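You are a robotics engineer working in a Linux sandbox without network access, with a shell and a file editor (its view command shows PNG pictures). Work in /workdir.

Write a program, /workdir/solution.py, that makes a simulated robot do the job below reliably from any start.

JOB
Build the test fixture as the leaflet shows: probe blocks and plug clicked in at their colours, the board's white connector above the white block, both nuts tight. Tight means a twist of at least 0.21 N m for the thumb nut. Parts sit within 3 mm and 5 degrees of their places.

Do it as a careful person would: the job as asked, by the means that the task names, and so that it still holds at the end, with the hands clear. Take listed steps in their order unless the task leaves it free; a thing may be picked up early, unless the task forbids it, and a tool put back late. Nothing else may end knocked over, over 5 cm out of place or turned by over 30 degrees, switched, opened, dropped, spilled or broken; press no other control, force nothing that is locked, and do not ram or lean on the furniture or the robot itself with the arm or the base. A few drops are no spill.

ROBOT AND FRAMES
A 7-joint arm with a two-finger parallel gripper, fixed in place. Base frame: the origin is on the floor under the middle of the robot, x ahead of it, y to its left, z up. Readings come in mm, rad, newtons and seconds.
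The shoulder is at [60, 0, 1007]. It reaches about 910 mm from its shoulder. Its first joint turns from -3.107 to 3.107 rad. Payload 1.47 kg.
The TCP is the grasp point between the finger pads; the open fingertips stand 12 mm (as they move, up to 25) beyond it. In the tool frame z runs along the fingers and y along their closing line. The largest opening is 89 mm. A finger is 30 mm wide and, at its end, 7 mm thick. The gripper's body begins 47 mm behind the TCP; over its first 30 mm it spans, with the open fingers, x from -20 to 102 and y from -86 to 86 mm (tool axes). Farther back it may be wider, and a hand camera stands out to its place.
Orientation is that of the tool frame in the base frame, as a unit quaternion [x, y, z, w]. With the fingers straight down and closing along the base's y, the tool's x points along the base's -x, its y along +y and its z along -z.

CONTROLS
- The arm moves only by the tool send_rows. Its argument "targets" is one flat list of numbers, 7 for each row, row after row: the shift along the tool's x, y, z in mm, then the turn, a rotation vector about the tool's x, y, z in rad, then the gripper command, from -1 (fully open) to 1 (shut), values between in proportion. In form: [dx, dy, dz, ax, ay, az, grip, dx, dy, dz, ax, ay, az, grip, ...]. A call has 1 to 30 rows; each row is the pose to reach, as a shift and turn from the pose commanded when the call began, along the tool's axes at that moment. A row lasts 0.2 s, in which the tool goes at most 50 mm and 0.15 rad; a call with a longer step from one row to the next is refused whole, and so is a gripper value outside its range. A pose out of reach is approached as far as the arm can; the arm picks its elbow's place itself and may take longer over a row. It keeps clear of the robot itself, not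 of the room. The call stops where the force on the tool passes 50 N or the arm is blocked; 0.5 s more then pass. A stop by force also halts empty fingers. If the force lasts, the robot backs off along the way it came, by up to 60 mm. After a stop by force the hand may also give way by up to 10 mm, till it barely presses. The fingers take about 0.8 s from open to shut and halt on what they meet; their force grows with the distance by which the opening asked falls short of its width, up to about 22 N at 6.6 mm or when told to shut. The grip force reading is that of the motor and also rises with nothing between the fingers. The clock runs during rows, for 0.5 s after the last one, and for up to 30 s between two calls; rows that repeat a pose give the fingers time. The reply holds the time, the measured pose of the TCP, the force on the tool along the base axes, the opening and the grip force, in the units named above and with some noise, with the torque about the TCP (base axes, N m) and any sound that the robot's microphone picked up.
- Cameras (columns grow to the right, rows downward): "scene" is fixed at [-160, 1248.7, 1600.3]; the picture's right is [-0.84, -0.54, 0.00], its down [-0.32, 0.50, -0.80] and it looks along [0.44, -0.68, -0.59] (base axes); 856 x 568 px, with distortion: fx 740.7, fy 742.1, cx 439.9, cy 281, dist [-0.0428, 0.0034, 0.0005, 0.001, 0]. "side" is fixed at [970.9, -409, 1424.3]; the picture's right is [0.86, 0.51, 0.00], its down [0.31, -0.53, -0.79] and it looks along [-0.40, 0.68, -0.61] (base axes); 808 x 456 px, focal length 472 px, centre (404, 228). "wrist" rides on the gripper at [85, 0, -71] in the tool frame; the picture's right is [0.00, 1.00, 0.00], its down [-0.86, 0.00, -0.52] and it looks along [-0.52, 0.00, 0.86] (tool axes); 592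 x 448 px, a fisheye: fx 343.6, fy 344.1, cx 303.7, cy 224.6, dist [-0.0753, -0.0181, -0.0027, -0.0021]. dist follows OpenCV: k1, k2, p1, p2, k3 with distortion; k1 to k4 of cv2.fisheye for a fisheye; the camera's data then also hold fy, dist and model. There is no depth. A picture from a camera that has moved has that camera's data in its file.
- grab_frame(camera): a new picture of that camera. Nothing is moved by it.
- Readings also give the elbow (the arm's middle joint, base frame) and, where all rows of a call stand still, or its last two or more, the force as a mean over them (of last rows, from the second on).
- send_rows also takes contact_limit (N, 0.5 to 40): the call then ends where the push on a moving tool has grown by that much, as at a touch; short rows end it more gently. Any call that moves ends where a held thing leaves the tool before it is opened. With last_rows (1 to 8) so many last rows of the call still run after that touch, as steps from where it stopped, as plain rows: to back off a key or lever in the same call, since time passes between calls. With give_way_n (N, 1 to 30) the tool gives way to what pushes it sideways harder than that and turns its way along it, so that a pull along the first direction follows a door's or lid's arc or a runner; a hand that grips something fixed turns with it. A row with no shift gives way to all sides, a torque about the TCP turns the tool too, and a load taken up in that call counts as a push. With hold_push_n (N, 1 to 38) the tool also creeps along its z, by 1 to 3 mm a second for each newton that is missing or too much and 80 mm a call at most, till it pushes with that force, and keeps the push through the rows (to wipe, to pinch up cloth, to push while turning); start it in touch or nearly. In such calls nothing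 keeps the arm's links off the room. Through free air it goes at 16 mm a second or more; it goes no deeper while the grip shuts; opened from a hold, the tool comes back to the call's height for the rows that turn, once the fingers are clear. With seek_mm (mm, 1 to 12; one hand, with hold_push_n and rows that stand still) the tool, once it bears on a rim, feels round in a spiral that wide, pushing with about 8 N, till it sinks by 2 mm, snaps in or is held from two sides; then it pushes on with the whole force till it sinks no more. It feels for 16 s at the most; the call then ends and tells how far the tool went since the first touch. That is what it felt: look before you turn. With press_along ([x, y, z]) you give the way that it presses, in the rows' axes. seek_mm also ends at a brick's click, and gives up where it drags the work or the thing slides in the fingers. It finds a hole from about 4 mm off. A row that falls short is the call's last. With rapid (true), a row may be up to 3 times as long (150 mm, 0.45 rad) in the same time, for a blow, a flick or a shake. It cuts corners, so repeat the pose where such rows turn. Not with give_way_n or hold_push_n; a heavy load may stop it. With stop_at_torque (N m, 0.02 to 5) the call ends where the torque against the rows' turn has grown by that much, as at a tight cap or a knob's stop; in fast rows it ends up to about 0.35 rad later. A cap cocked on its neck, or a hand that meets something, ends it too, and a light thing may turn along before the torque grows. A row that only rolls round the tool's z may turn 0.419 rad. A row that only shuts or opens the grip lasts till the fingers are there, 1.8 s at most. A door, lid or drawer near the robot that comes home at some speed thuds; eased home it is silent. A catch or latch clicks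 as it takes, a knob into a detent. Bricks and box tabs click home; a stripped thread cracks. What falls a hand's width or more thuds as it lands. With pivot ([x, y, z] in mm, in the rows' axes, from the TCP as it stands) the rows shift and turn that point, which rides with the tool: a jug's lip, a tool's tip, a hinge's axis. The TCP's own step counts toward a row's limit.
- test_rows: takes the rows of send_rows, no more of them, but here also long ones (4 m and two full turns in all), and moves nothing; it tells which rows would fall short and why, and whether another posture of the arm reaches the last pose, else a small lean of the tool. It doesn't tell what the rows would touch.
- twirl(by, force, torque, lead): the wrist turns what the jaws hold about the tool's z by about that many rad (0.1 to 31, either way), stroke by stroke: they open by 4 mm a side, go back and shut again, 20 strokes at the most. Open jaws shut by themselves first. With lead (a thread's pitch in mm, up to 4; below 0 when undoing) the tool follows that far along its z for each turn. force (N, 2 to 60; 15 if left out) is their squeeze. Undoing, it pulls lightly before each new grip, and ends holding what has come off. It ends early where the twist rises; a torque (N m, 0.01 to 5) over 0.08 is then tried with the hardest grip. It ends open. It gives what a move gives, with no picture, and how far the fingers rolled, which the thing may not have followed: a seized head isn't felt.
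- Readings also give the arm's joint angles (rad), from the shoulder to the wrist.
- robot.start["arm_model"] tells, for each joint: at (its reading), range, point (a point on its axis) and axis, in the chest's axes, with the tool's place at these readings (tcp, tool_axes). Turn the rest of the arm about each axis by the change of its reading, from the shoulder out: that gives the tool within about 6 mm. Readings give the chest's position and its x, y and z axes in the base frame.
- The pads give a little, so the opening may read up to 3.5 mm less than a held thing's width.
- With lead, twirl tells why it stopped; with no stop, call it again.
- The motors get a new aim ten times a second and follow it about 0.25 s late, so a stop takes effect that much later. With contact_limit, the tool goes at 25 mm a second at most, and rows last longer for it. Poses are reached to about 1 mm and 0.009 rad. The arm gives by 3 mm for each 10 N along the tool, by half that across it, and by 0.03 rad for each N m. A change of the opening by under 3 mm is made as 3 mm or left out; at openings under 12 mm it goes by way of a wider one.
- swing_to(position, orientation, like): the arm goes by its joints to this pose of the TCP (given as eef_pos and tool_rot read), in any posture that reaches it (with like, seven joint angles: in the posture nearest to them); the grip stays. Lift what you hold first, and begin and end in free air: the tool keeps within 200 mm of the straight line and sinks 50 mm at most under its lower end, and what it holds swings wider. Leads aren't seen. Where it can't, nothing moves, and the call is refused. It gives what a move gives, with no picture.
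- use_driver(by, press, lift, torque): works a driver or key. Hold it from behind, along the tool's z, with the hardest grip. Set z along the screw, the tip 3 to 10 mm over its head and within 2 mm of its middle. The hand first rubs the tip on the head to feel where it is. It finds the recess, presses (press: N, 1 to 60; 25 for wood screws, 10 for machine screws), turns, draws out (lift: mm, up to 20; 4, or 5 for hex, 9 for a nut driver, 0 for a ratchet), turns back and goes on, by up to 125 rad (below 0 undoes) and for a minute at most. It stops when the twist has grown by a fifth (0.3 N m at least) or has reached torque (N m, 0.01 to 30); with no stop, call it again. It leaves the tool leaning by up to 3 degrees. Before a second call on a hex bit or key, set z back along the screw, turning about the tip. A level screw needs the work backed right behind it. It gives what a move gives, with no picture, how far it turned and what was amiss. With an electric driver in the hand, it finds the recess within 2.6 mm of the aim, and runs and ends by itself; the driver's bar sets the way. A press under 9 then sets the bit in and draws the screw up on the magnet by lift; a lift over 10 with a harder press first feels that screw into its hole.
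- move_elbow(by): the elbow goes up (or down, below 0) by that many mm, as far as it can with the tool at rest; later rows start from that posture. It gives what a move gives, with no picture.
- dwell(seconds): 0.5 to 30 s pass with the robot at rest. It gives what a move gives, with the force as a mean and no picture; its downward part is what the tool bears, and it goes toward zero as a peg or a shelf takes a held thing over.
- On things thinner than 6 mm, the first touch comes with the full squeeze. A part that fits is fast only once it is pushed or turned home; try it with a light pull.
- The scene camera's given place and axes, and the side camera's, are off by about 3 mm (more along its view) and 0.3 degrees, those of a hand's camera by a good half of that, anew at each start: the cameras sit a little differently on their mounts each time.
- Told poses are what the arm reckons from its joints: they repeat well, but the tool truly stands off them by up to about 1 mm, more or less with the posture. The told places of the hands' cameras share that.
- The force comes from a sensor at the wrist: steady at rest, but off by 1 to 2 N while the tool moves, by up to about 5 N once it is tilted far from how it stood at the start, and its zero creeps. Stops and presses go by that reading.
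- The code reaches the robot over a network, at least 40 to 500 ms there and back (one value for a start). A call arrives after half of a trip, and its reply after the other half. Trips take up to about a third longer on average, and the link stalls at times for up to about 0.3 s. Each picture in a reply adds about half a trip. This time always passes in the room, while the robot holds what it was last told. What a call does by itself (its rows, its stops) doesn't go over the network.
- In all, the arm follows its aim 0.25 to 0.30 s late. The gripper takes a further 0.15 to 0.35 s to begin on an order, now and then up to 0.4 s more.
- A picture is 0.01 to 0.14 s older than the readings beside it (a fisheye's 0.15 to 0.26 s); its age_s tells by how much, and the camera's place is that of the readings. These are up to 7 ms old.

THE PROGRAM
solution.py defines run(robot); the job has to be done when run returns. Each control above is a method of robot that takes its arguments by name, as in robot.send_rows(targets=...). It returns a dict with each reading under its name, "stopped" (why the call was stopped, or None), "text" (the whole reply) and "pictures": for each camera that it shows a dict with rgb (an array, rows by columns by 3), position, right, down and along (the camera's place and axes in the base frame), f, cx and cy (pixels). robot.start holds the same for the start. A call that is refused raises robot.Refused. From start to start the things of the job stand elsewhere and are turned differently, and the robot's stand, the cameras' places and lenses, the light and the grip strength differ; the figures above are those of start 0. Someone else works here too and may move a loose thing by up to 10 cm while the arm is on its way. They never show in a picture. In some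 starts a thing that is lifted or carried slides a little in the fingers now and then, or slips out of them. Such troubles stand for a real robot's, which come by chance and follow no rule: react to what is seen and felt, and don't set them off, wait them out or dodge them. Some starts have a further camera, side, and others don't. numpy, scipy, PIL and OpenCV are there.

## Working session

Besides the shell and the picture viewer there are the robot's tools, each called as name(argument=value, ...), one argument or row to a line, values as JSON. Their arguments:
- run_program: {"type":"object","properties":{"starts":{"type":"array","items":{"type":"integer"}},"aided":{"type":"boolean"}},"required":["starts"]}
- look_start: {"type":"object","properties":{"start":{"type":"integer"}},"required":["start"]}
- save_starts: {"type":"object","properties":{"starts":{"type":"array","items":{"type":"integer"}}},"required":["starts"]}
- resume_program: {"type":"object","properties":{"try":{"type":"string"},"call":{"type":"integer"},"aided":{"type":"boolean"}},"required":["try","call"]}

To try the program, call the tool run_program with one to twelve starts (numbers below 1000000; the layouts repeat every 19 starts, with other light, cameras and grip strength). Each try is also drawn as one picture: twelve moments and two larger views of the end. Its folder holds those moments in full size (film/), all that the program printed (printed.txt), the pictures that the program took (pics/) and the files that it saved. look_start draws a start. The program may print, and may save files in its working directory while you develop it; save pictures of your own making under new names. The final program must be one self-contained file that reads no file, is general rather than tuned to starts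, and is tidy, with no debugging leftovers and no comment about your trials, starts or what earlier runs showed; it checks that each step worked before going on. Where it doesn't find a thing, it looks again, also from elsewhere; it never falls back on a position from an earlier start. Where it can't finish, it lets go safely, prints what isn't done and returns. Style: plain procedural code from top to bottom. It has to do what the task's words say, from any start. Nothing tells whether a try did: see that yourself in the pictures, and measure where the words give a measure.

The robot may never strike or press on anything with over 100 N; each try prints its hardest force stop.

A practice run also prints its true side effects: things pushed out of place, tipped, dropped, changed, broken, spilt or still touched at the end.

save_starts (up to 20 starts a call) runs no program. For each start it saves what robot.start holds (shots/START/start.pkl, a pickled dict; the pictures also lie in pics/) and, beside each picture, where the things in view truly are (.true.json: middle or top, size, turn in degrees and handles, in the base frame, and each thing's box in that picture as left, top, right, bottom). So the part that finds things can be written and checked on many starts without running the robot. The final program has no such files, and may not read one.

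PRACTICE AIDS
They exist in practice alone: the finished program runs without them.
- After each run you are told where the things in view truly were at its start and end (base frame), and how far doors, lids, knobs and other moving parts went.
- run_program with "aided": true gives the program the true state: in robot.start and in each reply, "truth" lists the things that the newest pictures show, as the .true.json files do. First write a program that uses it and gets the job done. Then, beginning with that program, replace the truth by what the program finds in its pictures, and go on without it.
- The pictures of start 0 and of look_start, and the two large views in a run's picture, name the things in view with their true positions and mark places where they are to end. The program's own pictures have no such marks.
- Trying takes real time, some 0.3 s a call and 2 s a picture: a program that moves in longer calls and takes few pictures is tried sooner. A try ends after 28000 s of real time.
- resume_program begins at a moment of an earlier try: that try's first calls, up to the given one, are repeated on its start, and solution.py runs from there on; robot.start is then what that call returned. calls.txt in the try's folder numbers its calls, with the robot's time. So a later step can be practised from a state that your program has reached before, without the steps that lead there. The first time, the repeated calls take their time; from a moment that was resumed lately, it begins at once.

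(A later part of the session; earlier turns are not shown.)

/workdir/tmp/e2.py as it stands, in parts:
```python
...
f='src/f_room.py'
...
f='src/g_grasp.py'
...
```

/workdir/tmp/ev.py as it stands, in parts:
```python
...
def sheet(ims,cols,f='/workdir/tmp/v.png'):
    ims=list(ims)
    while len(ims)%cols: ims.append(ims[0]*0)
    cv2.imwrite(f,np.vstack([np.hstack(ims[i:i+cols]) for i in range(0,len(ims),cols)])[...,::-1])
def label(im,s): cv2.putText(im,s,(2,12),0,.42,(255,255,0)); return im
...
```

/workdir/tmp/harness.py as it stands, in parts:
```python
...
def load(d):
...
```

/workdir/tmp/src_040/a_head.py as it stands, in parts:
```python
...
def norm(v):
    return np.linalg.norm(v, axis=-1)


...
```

run_program(
  starts=[301,302,303,304,305,306,307,308,309,310],
)

```text
start 301: the program ran to its end; ended at 1399 s after 682 calls; force stops 0; side effects: none; picture: runs/040_start301/film.png
truly, at the start (base frame, mm): fixture base middle [501.0, 337.0, 805.0], turned 149.0 degrees; brown carrier plate middle [665.0, 114.0, 756.0], turned -45.0 degrees; sample board middle [741.0, 185.0, 764.0], turned 130.0 degrees; clear pressure plate middle [340.0, 643.0, 757.0], turned 132.0 degrees; short brass spacer middle [282.0, 392.0, 751.0], turned 114.0 degrees; long black spacer middle [126.0, 518.0, 760.0], turned 162.0 degrees; locating pin middle [326.0, 336.0, 752.0], turned -7.0 degrees; short brass spacer middle [76.0, 567.0, 751.0], turned -8.0 degrees; long black spacer middle [218.0, 595.0, 766.0], turned 120.0 degrees; locating pin middle [449.0, 511.0, 752.0], turned -136.0 degrees; red probe block middle [155.0, 452.0, 759.0], turned -27.0 degrees; yellow probe block middle [371.0, 238.0, 759.0], turned 48.0 degrees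; blue probe block middle [184.0, 560.0, 759.0], turned 134.0 degrees; white probe block middle [238.0, 440.0, 759.0], turned 143.0 degrees; orange coding plug middle [440.0, 197.0, 753.0], turned -103.0 degrees; thumb nut middle [674.0, -9.0, 748.0], turned 61.0 degrees
truly, at the end (base frame, mm): fixture base middle [501.0, 337.0, 805.0], turned 149.0 degrees; brown carrier plate middle [502.0, 337.0, 798.0], turned -31.0 degrees; sample board middle [502.0, 338.0, 824.0], turned 149.0 degrees; clear pressure plate middle [502.0, 337.0, 833.0], turned -32.0 degrees; short brass spacer middle [593.0, 281.0, 783.0], turned 39.0 degrees; long black spacer middle [593.0, 282.0, 822.0], turned 102.0 degrees; locating pin middle [571.0, 295.0, 807.0], turned -98.0 degrees; short brass spacer middle [409.0, 394.0, 783.0], turned -51.0 degrees; long black spacer middle [410.0, 394.0, 822.0], turned 89.0 degrees; locating pin middle [431.0, 380.0, 807.0], turned 147.0 degrees; red probe block middle [545.0, 311.0, 793.0], turned -32.0 degrees; yellow probe block middle [516.0, 328.0, 793.0], turned 149.0 degrees; blue probe block middle [487.0, 346.0, 793.0], turned -32.0 degrees; white probe block middle [458.0, 364.0, 793.0], turned -31.0 degrees; orange coding plug middle [600.0, 331.0, 787.0], turned -32.0 degrees; thumb nut middle [409.0, 394.0, 858.0], turned 70.0 degrees
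the brass spacer slipped out of the fingers; trying again
The fixture is built and both nuts are tight.

start 302: the program ran to its end; ended at 1438 s after 768 calls; force stops 0; side effects: none; picture: runs/040_start302/film.png
truly, at the start (base frame, mm): fixture base middle [529.0, 219.0, 805.0], turned -138.0 degrees; brown carrier plate middle [661.0, 42.0, 756.0], turned -46.0 degrees; sample board middle [729.0, 107.0, 764.0], turned -45.0 degrees; clear pressure plate middle [391.0, 645.0, 757.0], turned -49.0 degrees; short brass spacer middle [420.0, 270.0, 751.0], turned -132.0 degrees; long black spacer middle [189.0, 290.0, 760.0], turned 46.0 degrees; locating pin middle [220.0, 628.0, 752.0], turned -115.0 degrees; short brass spacer middle [199.0, 676.0, 751.0], turned -113.0 degrees; long black spacer middle [405.0, 480.0, 760.0], turned 7.0 degrees; locating pin middle [124.0, 482.0, 752.0], turned 0.0 degrees; red probe block middle [239.0, 408.0, 759.0], turned 78.0 degrees; yellow probe block middle [326.0, 329.0, 759.0], turned -46.0 degrees; blue probe block middle [168.0, 433.0, 759.0], turned 134.0 degrees; white probe block middle [264.0, 288.0, 759.0], turned 170.0 degrees; orange coding plug middle [486.0, 15.0, 753.0], turned 41.0 degrees; thumb nut middle [568.0, -29.0, 748.0], turned 148.0 degrees
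truly, at the end (base frame, mm): fixture base middle [529.0, 219.0, 805.0], turned -138.0 degrees; brown carrier plate middle [529.0, 220.0, 798.0], turned 42.0 degrees; sample board middle [530.0, 219.0, 824.0], turned -138.0 degrees; clear pressure plate middle [529.0, 220.0, 833.0], turned -138.0 degrees; short brass spacer middle [610.0, 292.0, 783.0], turned 154.0 degrees; long black spacer middle [609.0, 292.0, 822.0], turned 5.0 degrees; locating pin middle [469.0, 165.0, 807.0], turned -148.0 degrees; short brass spacer middle [449.0, 147.0, 783.0], turned 93.0 degrees; long black spacer middle [449.0, 147.0, 822.0], turned -25.0 degrees; locating pin middle [591.0, 275.0, 807.0], turned -35.0 degrees; red probe block middle [567.0, 254.0, 793.0], turned 42.0 degrees; yellow probe block middle [541.0, 231.0, 793.0], turned 42.0 degrees; blue probe block middle [516.0, 208.0, 793.0], turned 42.0 degrees; white probe block middle [491.0, 185.0, 793.0], turned -138.0 degrees; orange coding plug middle [563.0, 312.0, 787.0], turned -138.0 degrees; thumb nut middle [449.0, 147.0, 858.0], turned 146.0 degrees
the red block is no longer where it was; trying again
the red block slipped out of the fingers; trying again
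The fixture is built and both nuts are tight.

start 303: the program ran to its end; ended at 1319 s after 682 calls; force stops 0; side effects: none; picture: runs/040_start303/film.png
truly, at the start (base frame, mm): fixture base middle [387.0, -141.0, 805.0], turned 7.0 degrees; brown carrier plate middle [424.0, -408.0, 754.0], turned -92.0 degrees; sample board middle [573.0, -375.0, 760.0], turned 119.0 degrees; clear pressure plate middle [581.0, 268.0, 757.0], turned 88.0 degrees; short brass spacer middle [450.0, 357.0, 751.0], turned -53.0 degrees; long black spacer middle [662.0, -143.0, 760.0], turned -173.0 degrees; locating pin middle [564.0, -110.0, 752.0], turned 166.0 degrees; short brass spacer middle [484.0, -30.0, 751.0], turned 91.0 degrees; long black spacer middle [657.0, 190.0, 760.0], turned -173.0 degrees; locating pin middle [617.0, 108.0, 752.0], turned 127.0 degrees; red probe block middle [426.0, 265.0, 759.0], turned 123.0 degrees; yellow probe block middle [362.0, 3.0, 759.0], turned -44.0 degrees; blue probe block middle [337.0, 300.0, 759.0], turned 81.0 degrees; white probe block middle [330.0, 81.0, 759.0], turned -26.0 degrees; orange coding plug middle [291.0, -269.0, 753.0], turned 141.0 degrees; thumb nut middle [351.0, -305.0, 748.0], turned 27.0 degrees
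truly, at the end (base frame, mm): fixture base middle [387.0, -141.0, 805.0], turned 7.0 degrees; brown carrier plate middle [387.0, -141.0, 798.0], turned 7.0 degrees; sample board middle [387.0, -142.0, 824.0], turned 7.0 degrees; clear pressure plate middle [388.0, -142.0, 833.0], turned 7.0 degrees; short brass spacer middle [280.0, -156.0, 783.0], turned 178.0 degrees; long black spacer middle [495.0, -127.0, 822.0], turned -61.0 degrees; locating pin middle [306.0, -152.0, 807.0], turned 173.0 degrees; short brass spacer middle [495.0, -128.0, 783.0], turned 68.0 degrees; long black spacer middle [280.0, -155.0, 822.0], turned 132.0 degrees; locating pin middle [469.0, -131.0, 807.0], turned 120.0 degrees; red probe block middle [336.0, -148.0, 793.0], turned 7.0 degrees; yellow probe block middle [370.0, -143.0, 793.0], turned 7.0 degrees; blue probe block middle [404.0, -139.0, 793.0], turned -173.0 degrees; white probe block middle [438.0, -135.0, 793.0], turned -172.0 degrees; orange coding plug middle [306.0, -198.0, 787.0], turned -173.0 degrees; thumb nut middle [280.0, -155.0, 858.0], turned -18.0 degrees
The fixture is built and both nuts are tight.

start 304: the program ran to its end; ended at 1238 s after 660 calls; force stops 0; side effects: none; picture: runs/040_start304/film.png
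truly, at the start (base frame, mm): fixture base middle [585.0, 359.0, 805.0], turned -3.0 degrees; brown carrier plate middle [754.0, 79.0, 756.0], turned -45.0 degrees; sample board middle [800.0, 178.0, 764.0], turned -45.0 degrees; clear pressure plate middle [436.0, 699.0, 757.0], turned -136.0 degrees; short brass spacer middle [423.0, 554.0, 751.0], turned 25.0 degrees; long black spacer middle [235.0, 506.0, 760.0], turned 98.0 degrees; locating pin middle [369.0, 433.0, 752.0], turned -165.0 degrees; short brass spacer middle [153.0, 478.0, 751.0], turned 83.0 degrees; long black spacer middle [385.0, 233.0, 760.0], turned -157.0 degrees; locating pin middle [303.0, 312.0, 752.0], turned -114.0 degrees; red probe block middle [279.0, 437.0, 759.0], turned -142.0 degrees; yellow probe block middle [416.0, 263.0, 759.0], turned -144.0 degrees; blue probe block middle [243.0, 670.0, 759.0], turned -94.0 degrees; white probe block middle [320.0, 366.0, 759.0], turned 4.0 degrees; orange coding plug middle [546.0, 116.0, 753.0], turned 38.0 degrees; thumb nut middle [668.0, -34.0, 748.0], turned -138.0 degrees
truly, at the end (base frame, mm): fixture base middle [585.0, 359.0, 805.0], turned -3.0 degrees; brown carrier plate middle [585.0, 360.0, 798.0], turned -3.0 degrees; sample board middle [586.0, 360.0, 824.0], turned -4.0 degrees; clear pressure plate middle [585.0, 360.0, 833.0], turned 177.0 degrees; short brass spacer middle [478.0, 366.0, 783.0], turned 69.0 degrees; long black spacer middle [478.0, 366.0, 822.0], turned 67.0 degrees; long black spacer middle [694.0, 353.0, 822.0], turned -163.0 degrees; locating pin middle [504.0, 365.0, 807.0], turned -148.0 degrees; red probe block middle [535.0, 362.0, 793.0], turned 177.0 degrees; yellow probe block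 middle [568.0, 360.0, 793.0], turned 176.0 degrees; blue probe block middle [602.0, 358.0, 793.0], turned -3.0 degrees; white probe block middle [636.0, 356.0, 793.0], turned 177.0 degrees; orange coding plug middle [495.0, 319.0, 787.0], turned -3.0 degrees; thumb nut middle [693.0, 353.0, 858.0], turned -143.0 degrees; thumb nut middle [478.0, 366.0, 858.0], turned -159.0 degrees
The fixture is built and both nuts are tight.

start 305: the program ran to its end; ended at 1217 s after 677 calls; force stops 0; side effects: none; picture: runs/040_start305/film.png
truly, at the start (base frame, mm): fixture base middle [549.0, 269.0, 805.0], turned -136.0 degrees; brown carrier plate middle [682.0, -107.0, 744.0], turned -35.0 degrees; sample board middle [800.0, 36.0, 764.0], turned -45.0 degrees; clear pressure plate middle [450.0, 589.0, 757.0], turned -58.0 degrees; short brass spacer middle [241.0, 580.0, 751.0], turned 141.0 degrees; long black spacer middle [133.0, 474.0, 760.0], turned 122.0 degrees; locating pin middle [676.0, 124.0, 752.0], turned -57.0 degrees; short brass spacer middle [193.0, 392.0, 751.0], turned -102.0 degrees; long black spacer middle [418.0, 274.0, 760.0], turned -32.0 degrees; locating pin middle [281.0, 303.0, 752.0], turned 26.0 degrees; red probe block middle [284.0, 371.0, 759.0], turned 100.0 degrees; yellow probe block middle [387.0, 192.0, 759.0], turned -38.0 degrees; blue probe block middle [247.0, 411.0, 759.0], turned -12.0 degrees; white probe block middle [352.0, 129.0, 759.0], turned 0.0 degrees; orange coding plug middle [611.0, 171.0, 753.0], turned 144.0 degrees; thumb nut middle [526.0, -14.0, 748.0], turned 52.0 degrees
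truly, at the end (base frame, mm): fixture base middle [549.0, 269.0, 805.0], turned -136.0 degrees; brown carrier plate middle [548.0, 269.0, 798.0], turned 44.0 degrees; sample board middle [549.0, 268.0, 824.0], turned -136.0 degrees; clear pressure plate middle [549.0, 269.0, 833.0], turned -136.0 degrees; short brass spacer middle [471.0, 194.0, 783.0], turned 93.0 degrees; long black spacer middle [627.0, 344.0, 822.0], turned 76.0 degrees; locating pin middle [608.0, 326.0, 807.0], turned -29.0 degrees; short brass spacer middle [627.0, 344.0, 783.0], turned 136.0 degrees; long black spacer middle [471.0, 194.0, 822.0], turned -39.0 degrees; locating pin middle [490.0, 212.0, 807.0], turned 9.0 degrees; red probe block middle [585.0, 304.0, 793.0], turned -136.0 degrees; yellow probe block middle [561.0, 281.0, 793.0], turned 44.0 degrees; blue probe block middle [536.0, 257.0, 793.0], turned 44.0 degrees; white probe block middle [512.0, 233.0, 793.0], turned 44.0 degrees; orange coding plug middle [580.0, 363.0, 787.0], turned -136.0 degrees; thumb nut middle [626.0, 344.0, 858.0], turned 51.0 degrees
the yellow block is no longer where it was; trying again
The fixture is built and both nuts are tight.

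start 306: the program ran to its end; ended at 1344 s after 746 calls; force stops 0; side effects: none; picture: runs/040_start306/film.png
truly, at the start (base frame, mm): fixture base middle [525.0, 343.0, 805.0], turned 73.0 degrees; brown carrier plate middle [665.0, 114.0, 756.0], turned -45.0 degrees; sample board middle [757.0, 225.0, 758.0], turned 34.0 degrees; clear pressure plate middle [326.0, 633.0, 757.0], turned -45.0 degrees; short brass spacer middle [154.0, 596.0, 751.0], turned 78.0 degrees; long black spacer middle [427.0, 654.0, 760.0], turned 41.0 degrees; locating pin middle [307.0, 440.0, 752.0], turned 102.0 degrees; short brass spacer middle [230.0, 391.0, 751.0], turned -71.0 degrees; long black spacer middle [242.0, 280.0, 760.0], turned 144.0 degrees; locating pin middle [143.0, 637.0, 752.0], turned -170.0 degrees; red probe block middle [135.0, 427.0, 759.0], turned -67.0 degrees; yellow probe block middle [270.0, 338.0, 759.0], turned 60.0 degrees; blue probe block middle [96.0, 671.0, 759.0], turned 102.0 degrees; white probe block middle [354.0, 413.0, 759.0], turned -33.0 degrees; orange coding plug middle [440.0, 137.0, 753.0], turned 123.0 degrees; thumb nut middle [571.0, 13.0, 748.0], turned -2.0 degrees
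truly, at the end (base frame, mm): fixture base middle [525.0, 343.0, 805.0], turned 73.0 degrees; brown carrier plate middle [525.0, 344.0, 798.0], turned 73.0 degrees; sample board middle [525.0, 343.0, 824.0], turned 73.0 degrees; clear pressure plate middle [525.0, 343.0, 833.0], turned -108.0 degrees; short brass spacer middle [558.0, 446.0, 783.0], turned -85.0 degrees; long black spacer middle [558.0, 447.0, 822.0], turned 22.0 degrees; locating pin middle [550.0, 421.0, 807.0], turned 114.0 degrees; short brass spacer middle [493.0, 240.0, 783.0], turned -89.0 degrees; long black spacer middle [493.0, 240.0, 822.0], turned 93.0 degrees; red probe block middle [510.0, 294.0, 793.0], turned 73.0 degrees; yellow probe block middle [520.0, 327.0, 793.0], turned 73.0 degrees; blue probe block middle [530.0, 359.0, 793.0], turned -107.0 degrees; white probe block middle [540.0, 392.0, 793.0], turned -107.0 degrees; orange coding plug middle [543.0, 245.0, 787.0], turned 72.0 degrees; thumb nut middle [493.0, 240.0, 858.0], turned -11.0 degrees; thumb nut middle [558.0, 446.0, 858.0], turned 35.0 degrees
the red block is no longer where it was; trying again
the brass spacer slipped out of the fingers; trying again
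the board slipped out of the fingers; trying again
The fixture is built and both nuts are tight.

start 307: the program ran to its end; ended at 1452 s after 745 calls; force stops 0; side effects: none; picture: runs/040_start307/film.png
truly, at the start (base frame, mm): fixture base middle [473.0, -259.0, 805.0], turned 97.0 degrees; brown carrier plate middle [436.0, -538.0, 756.0], turned -93.0 degrees; sample board middle [590.0, -550.0, 760.0], turned -106.0 degrees; clear pressure plate middle [613.0, 47.0, 757.0], turned 82.0 degrees; short brass spacer middle [445.0, 216.0, 751.0], turned 31.0 degrees; long black spacer middle [281.0, -248.0, 760.0], turned -6.0 degrees; locating pin middle [344.0, -366.0, 752.0], turned 130.0 degrees; short brass spacer middle [599.0, -161.0, 751.0], turned -34.0 degrees; long black spacer middle [492.0, 54.0, 766.0], turned 169.0 degrees; locating pin middle [511.0, 232.0, 752.0], turned -158.0 degrees; red probe block middle [415.0, -75.0, 759.0], turned -27.0 degrees; yellow probe block middle [345.0, -210.0, 759.0], turned 71.0 degrees; blue probe block middle [343.0, 129.0, 759.0], turned 116.0 degrees; white probe block middle [349.0, -47.0, 759.0], turned 11.0 degrees; orange coding plug middle [307.0, -478.0, 753.0], turned 130.0 degrees; thumb nut middle [363.0, -589.0, 748.0], turned -89.0 degrees
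truly, at the end (base frame, mm): fixture base middle [473.0, -259.0, 805.0], turned 97.0 degrees; brown carrier plate middle [473.0, -259.0, 798.0], turned -83.0 degrees; sample board middle [473.0, -259.0, 824.0], turned 97.0 degrees; clear pressure plate middle [473.0, -260.0, 833.0], turned -83.0 degrees; short brass spacer middle [460.0, -153.0, 783.0], turned 9.0 degrees; long black spacer middle [486.0, -366.0, 822.0], turned -1.0 degrees; locating pin middle [483.0, -340.0, 807.0], turned 107.0 degrees; short brass spacer middle [486.0, -367.0, 783.0], turned -30.0 degrees; long black spacer middle [460.0, -152.0, 822.0], turned 133.0 degrees; locating pin middle [463.0, -178.0, 807.0], turned 89.0 degrees; red probe block middle [479.0, -310.0, 793.0], turned -83.0 degrees; yellow probe block middle [475.0, -276.0, 793.0], turned -84.0 degrees; blue probe block middle [471.0, -242.0, 793.0], turned 97.0 degrees; white probe block middle [467.0, -209.0, 793.0], turned -83.0 degrees; orange coding plug middle [529.0, -341.0, 787.0], turned -83.0 degrees; thumb nut middle [486.0, -366.0, 858.0], turned -94.0 degrees
the red block is no longer where it was; trying again
the red block slipped out of the fingers; trying again
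the red block was not gripped as planned; trying again
The fixture is built and both nuts are tight.

start 308: the program ran to its end; ended at 1641 s after 829 calls; force stops 0; side effects: none; picture: runs/040_start308/film.png
truly, at the start (base frame, mm): fixture base middle [650.0, 69.0, 805.0], turned 44.0 degrees; brown carrier plate middle [807.0, -98.0, 756.0], turned -45.0 degrees; sample board middle [892.0, 29.0, 758.0], turned -133.0 degrees; clear pressure plate middle [461.0, 403.0, 757.0], turned -49.0 degrees; short brass spacer middle [639.0, 322.0, 751.0], turned -105.0 degrees; long black spacer middle [589.0, 252.0, 760.0], turned -127.0 degrees; locating pin middle [677.0, 246.0, 752.0], turned -82.0 degrees; short brass spacer middle [612.0, 352.0, 751.0], turned 106.0 degrees; long black spacer middle [327.0, 284.0, 760.0], turned -48.0 degrees; locating pin middle [531.0, 93.0, 752.0], turned 56.0 degrees; red probe block middle [308.0, 203.0, 759.0], turned 173.0 degrees; yellow probe block middle [386.0, 170.0, 759.0], turned 151.0 degrees; blue probe block middle [201.0, 381.0, 759.0], turned 17.0 degrees; white probe block middle [411.0, 266.0, 759.0], turned -49.0 degrees; orange coding plug middle [656.0, -149.0, 753.0], turned -19.0 degrees; thumb nut middle [712.0, -98.0, 748.0], turned -133.0 degrees
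truly, at the end (base frame, mm): fixture base middle [650.0, 69.0, 805.0], turned 44.0 degrees; brown carrier plate middle [650.0, 69.0, 798.0], turned 44.0 degrees; sample board middle [649.0, 69.0, 824.0], turned 44.0 degrees; clear pressure plate middle [650.0, 68.0, 833.0], turned -136.0 degrees; short brass spacer middle [572.0, -7.0, 783.0], turned -114.0 degrees; long black spacer middle [728.0, 144.0, 822.0], turned -143.0 degrees; locating pin middle [591.0, 12.0, 807.0], turned -55.0 degrees; short brass spacer middle [727.0, 143.0, 783.0], turned 141.0 degrees; long black spacer middle [572.0, -7.0, 822.0], turned -94.0 degrees; locating pin middle [709.0, 126.0, 807.0], turned 85.0 degrees; yellow probe block middle [638.0, 57.0, 793.0], turned -136.0 degrees; white probe block middle [686.0, 104.0, 793.0], turned -136.0 degrees; orange coding plug middle [619.0, -26.0, 787.0], turned -136.0 degrees; thumb nut middle [572.0, -6.0, 858.0], turned -143.0 degrees; thumb nut middle [727.0, 144.0, 858.0], turned -114.0 degrees
the brass spacer slipped out of the fingers; trying again
The fixture is built and both nuts are tight.

start 309: the program ran to its end; ended at 1530 s after 747 calls; force stops 0; side effects: none; picture: runs/040_start309/film.png
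truly, at the start (base frame, mm): fixture base middle [506.0, -100.0, 805.0], turned -90.0 degrees; brown carrier plate middle [451.0, -390.0, 756.0], turned -90.0 degrees; sample board middle [541.0, -390.0, 764.0], turned -90.0 degrees; clear pressure plate middle [712.0, 236.0, 757.0], turned 0.0 degrees; short brass spacer middle [519.0, 178.0, 748.0], turned -84.0 degrees; long black spacer middle [288.0, -48.0, 760.0], turned -64.0 degrees; locating pin middle [339.0, 235.0, 752.0], turned 73.0 degrees; short brass spacer middle [314.0, -109.0, 751.0], turned -11.0 degrees; long black spacer middle [377.0, -114.0, 760.0], turned 107.0 degrees; locating pin middle [604.0, -145.0, 752.0], turned -123.0 degrees; red probe block middle [541.0, 250.0, 759.0], turned 21.0 degrees; yellow probe block middle [421.0, 100.0, 759.0], turned 163.0 degrees; blue probe block middle [403.0, 303.0, 759.0], turned 95.0 degrees; white probe block middle [294.0, 173.0, 759.0], turned -46.0 degrees; orange coding plug middle [297.0, -316.0, 753.0], turned -36.0 degrees; thumb nut middle [324.0, -230.0, 748.0], turned -2.0 degrees
truly, at the end (base frame, mm): fixture base middle [506.0, -100.0, 805.0], turned -90.0 degrees; brown carrier plate middle [506.0, -101.0, 798.0], turned -90.0 degrees; sample board middle [506.0, -101.0, 824.0], turned -90.0 degrees; clear pressure plate middle [506.0, -100.0, 833.0], turned -90.0 degrees; short brass spacer middle [506.0, -209.0, 783.0], turned 67.0 degrees; long black spacer middle [507.0, 8.0, 822.0], turned -49.0 degrees; locating pin middle [506.0, -182.0, 807.0], turned -62.0 degrees; short brass spacer middle [506.0, 8.0, 783.0], turned 21.0 degrees; long black spacer middle [506.0, -208.0, 822.0], turned 83.0 degrees; locating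 pin middle [506.0, -19.0, 807.0], turned -32.0 degrees; red probe block middle [506.0, -49.0, 793.0], turned -90.0 degrees; yellow probe block middle [506.0, -83.0, 793.0], turned 91.0 degrees; blue probe block middle [506.0, -117.0, 793.0], turned 90.0 degrees; white probe block middle [506.0, -151.0, 793.0], turned 90.0 degrees; orange coding plug middle [460.0, -12.0, 787.0], turned 90.0 degrees; thumb nut middle [506.0, 8.0, 858.0], turned 18.0 degrees
the brass spacer could not be gripped where it lay; trying again
The fixture is built and both nuts are tight.

start 310: the program ran to its end; ended at 1305 s after 679 calls; force stops 0; side effects: none; picture: runs/040_start310/film.png
truly, at the start (base frame, mm): fixture base middle [506.0, -100.0, 805.0], turned -90.0 degrees; brown carrier plate middle [456.0, -372.0, 756.0], turned -90.0 degrees; sample board middle [541.0, -390.0, 764.0], turned -90.0 degrees; clear pressure plate middle [580.0, 262.0, 757.0], turned -68.0 degrees; short brass spacer middle [455.0, 406.0, 751.0], turned 107.0 degrees; long black spacer middle [382.0, -114.0, 760.0], turned 123.0 degrees; locating pin middle [275.0, 3.0, 752.0], turned -24.0 degrees; short brass spacer middle [551.0, 82.0, 751.0], turned 0.0 degrees; long black spacer middle [616.0, -40.0, 760.0], turned -86.0 degrees; locating pin middle [422.0, 75.0, 752.0], turned 24.0 degrees; red probe block middle [366.0, 155.0, 759.0], turned 150.0 degrees; yellow probe block middle [351.0, -13.0, 759.0], turned 84.0 degrees; blue probe block middle [422.0, 307.0, 759.0], turned 25.0 degrees; white probe block middle [363.0, 213.0, 759.0], turned -38.0 degrees; orange coding plug middle [358.0, -345.0, 753.0], turned -37.0 degrees; thumb nut middle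 [345.0, -289.0, 748.0], turned 145.0 degrees
truly, at the end (base frame, mm): fixture base middle [506.0, -100.0, 805.0], turned -90.0 degrees; brown carrier plate middle [506.0, -100.0, 798.0], turned -90.0 degrees; sample board middle [506.0, -100.0, 824.0], turned -90.0 degrees; clear pressure plate middle [506.0, -100.0, 833.0], turned 90.0 degrees; short brass spacer middle [506.0, -208.0, 783.0], turned 39.0 degrees; long black spacer middle [506.0, 8.0, 822.0], turned 140.0 degrees; locating pin middle [506.0, -183.0, 807.0], turned -115.0 degrees; short brass spacer middle [506.0, 7.0, 783.0], turned -23.0 degrees; long black spacer middle [506.0, -208.0, 822.0], turned -86.0 degrees; locating pin middle [506.0, -19.0, 807.0], turned -81.0 degrees; red probe block middle [506.0, -49.0, 793.0], turned 90.0 degrees; yellow probe block middle [506.0, -83.0, 793.0], turned -90.0 degrees; blue probe block middle [506.0, -117.0, 793.0], turned 90.0 degrees; white probe block middle [506.0, -151.0, 793.0], turned 90.0 degrees; orange coding plug middle [460.0, -12.0, 787.0], turned -90.0 degrees; thumb nut middle [506.0, 8.0, 858.0], turned 162.0 degrees
The fixture is built and both nuts are tight.
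```

```bash
cd /workdir && ls runs/040_start301 runs/040_start301/film && cat > tmp/t66.py <<'E'
exec(open('/workdir/tmp/ev.py').read())
ims=[]
for d in sys.argv[1:]:
    im=cv2.imread(d+'/film.png')[600:1000,0:1280,::-1]
    fs=sorted(glob.glob(d+'/pics/*_wrist.png'),key=lambda f:int(f.split('/')[-1].split('_')[0]))
    ims.append(label(cv2.resize(cv2.imread(fs[-1])[...,::-1].copy(),(370,280)),d[-3:]))
sheet(ims,4)
E
python tmp/t66.py runs/040_*
```

```text
runs/040_start301:
calls.txt
film
film.png
pics
printed.txt
solution.py

runs/040_start301/film:
00_0s.png
01_43s.png
02_83s.png
03_146s.png
04_213s.png
05_327s.png
06_448s.png
07_648s.png
08_761s.png
09_938s.png
10_1123s.png
11_1399s.png
```

View /workdir/tmp/v.png

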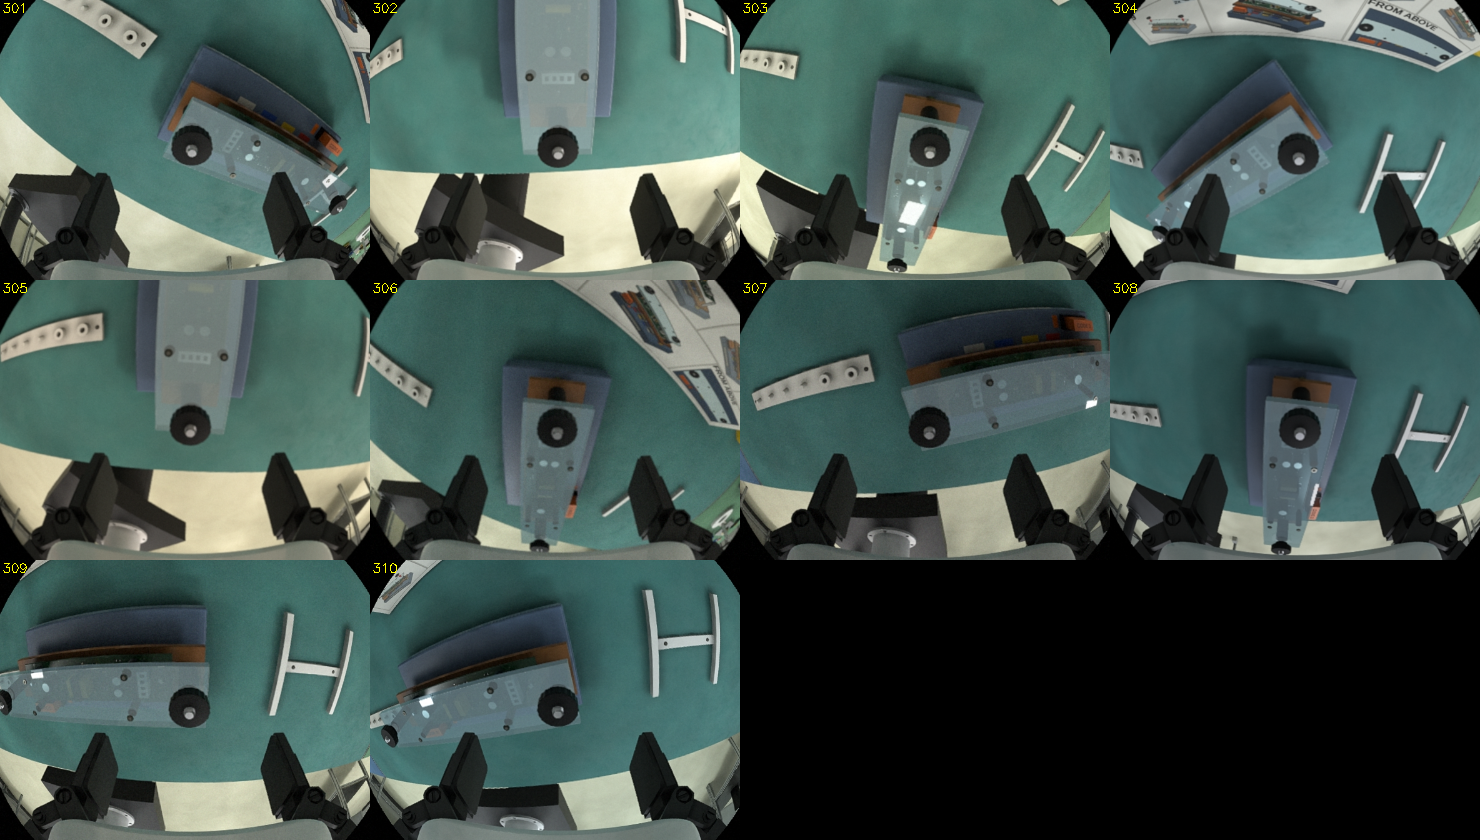

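```bash
cd /workdir && cat > tmp/t67.py <<'E'
exec(open('/workdir/tmp/ev.py').read())
import json
def pick(d,base,lo,hi):
    fs=sorted(glob.glob(d+'/pics/*_wrist.png'),key=lambda f:int(f.split('/')[-1].split('_')[0]))
    return [f for f in fs if norm(np.array(json.load(open(f[:-3]+'json'))['position'][:2])-base)<170][lo:hi]
ims=[]
for n,base in ((304,(585,359)),(306,(525,343)),(308,(650,69))):
    fs=pick(f'runs/040_start{n}',base,None,None)
    k=len(fs)
    for f in [fs[i] for i in np.linspace(k*0.5,k*0.75,5).astype(int)]:
        ims.append(label(cv2.resize(cv2.imread(f)[:300,100:500,::-1].copy(),(280,210)),f'{n} {f[-14:-10]}'))
for n,b in ((302,(529,219)),(305,(549,269)),(307,(473,-259)),(301,(501,337)),(303,(387,-141))):
    d=f'runs/040_start{n}'; f=sorted(glob.glob(d+'/film/*'))[-1]; im=cv2.imread(f)[...,::-1]
    c=json.load(open(sorted(glob.glob(d+'/pics/*_scene.json'))[0])); p=np.array([*b,830])-c['position']; z=p@c['along']
    u,v=int(c['cx']+c['f']*(p@c['right'])/z),int(c['cy']+c['f']*(p@c['down'])/z); s=im.shape[1]/856
    ims.append(label(cv2.resize(im[max(0,int(v*s)-66):int(v*s)+66,max(0,int(u*s)-88):int(u*s)+88].copy(),(280,210),interpolation=cv2.INTER_CUBIC),str(n)))
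sheet(ims,5)
E
python tmp/t67.py
```

```text
(no output)
```

View /workdir/tmp/v.png

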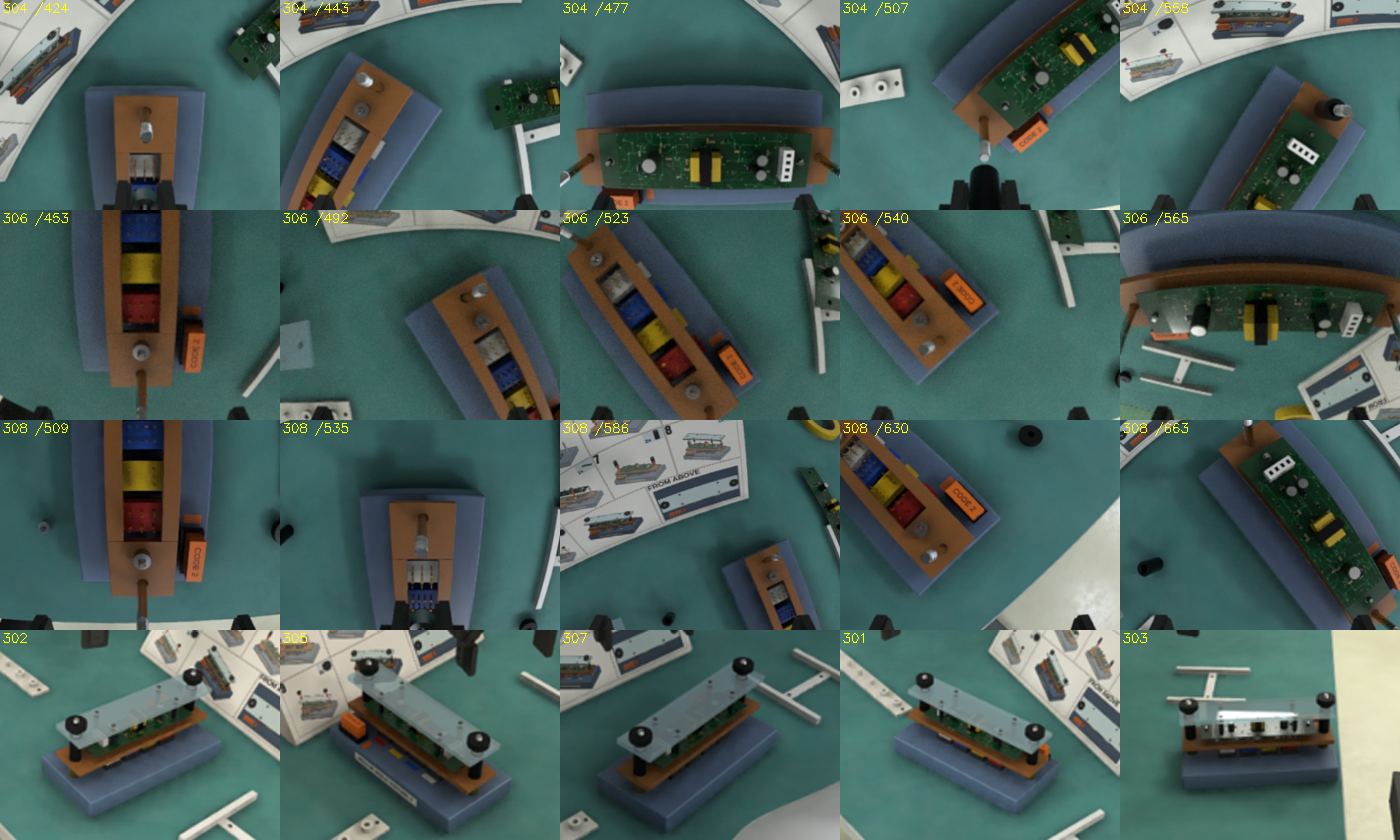

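```bash
cd /workdir
cmp solution.py tmp/final_040.py && echo same
```

```text
same
```

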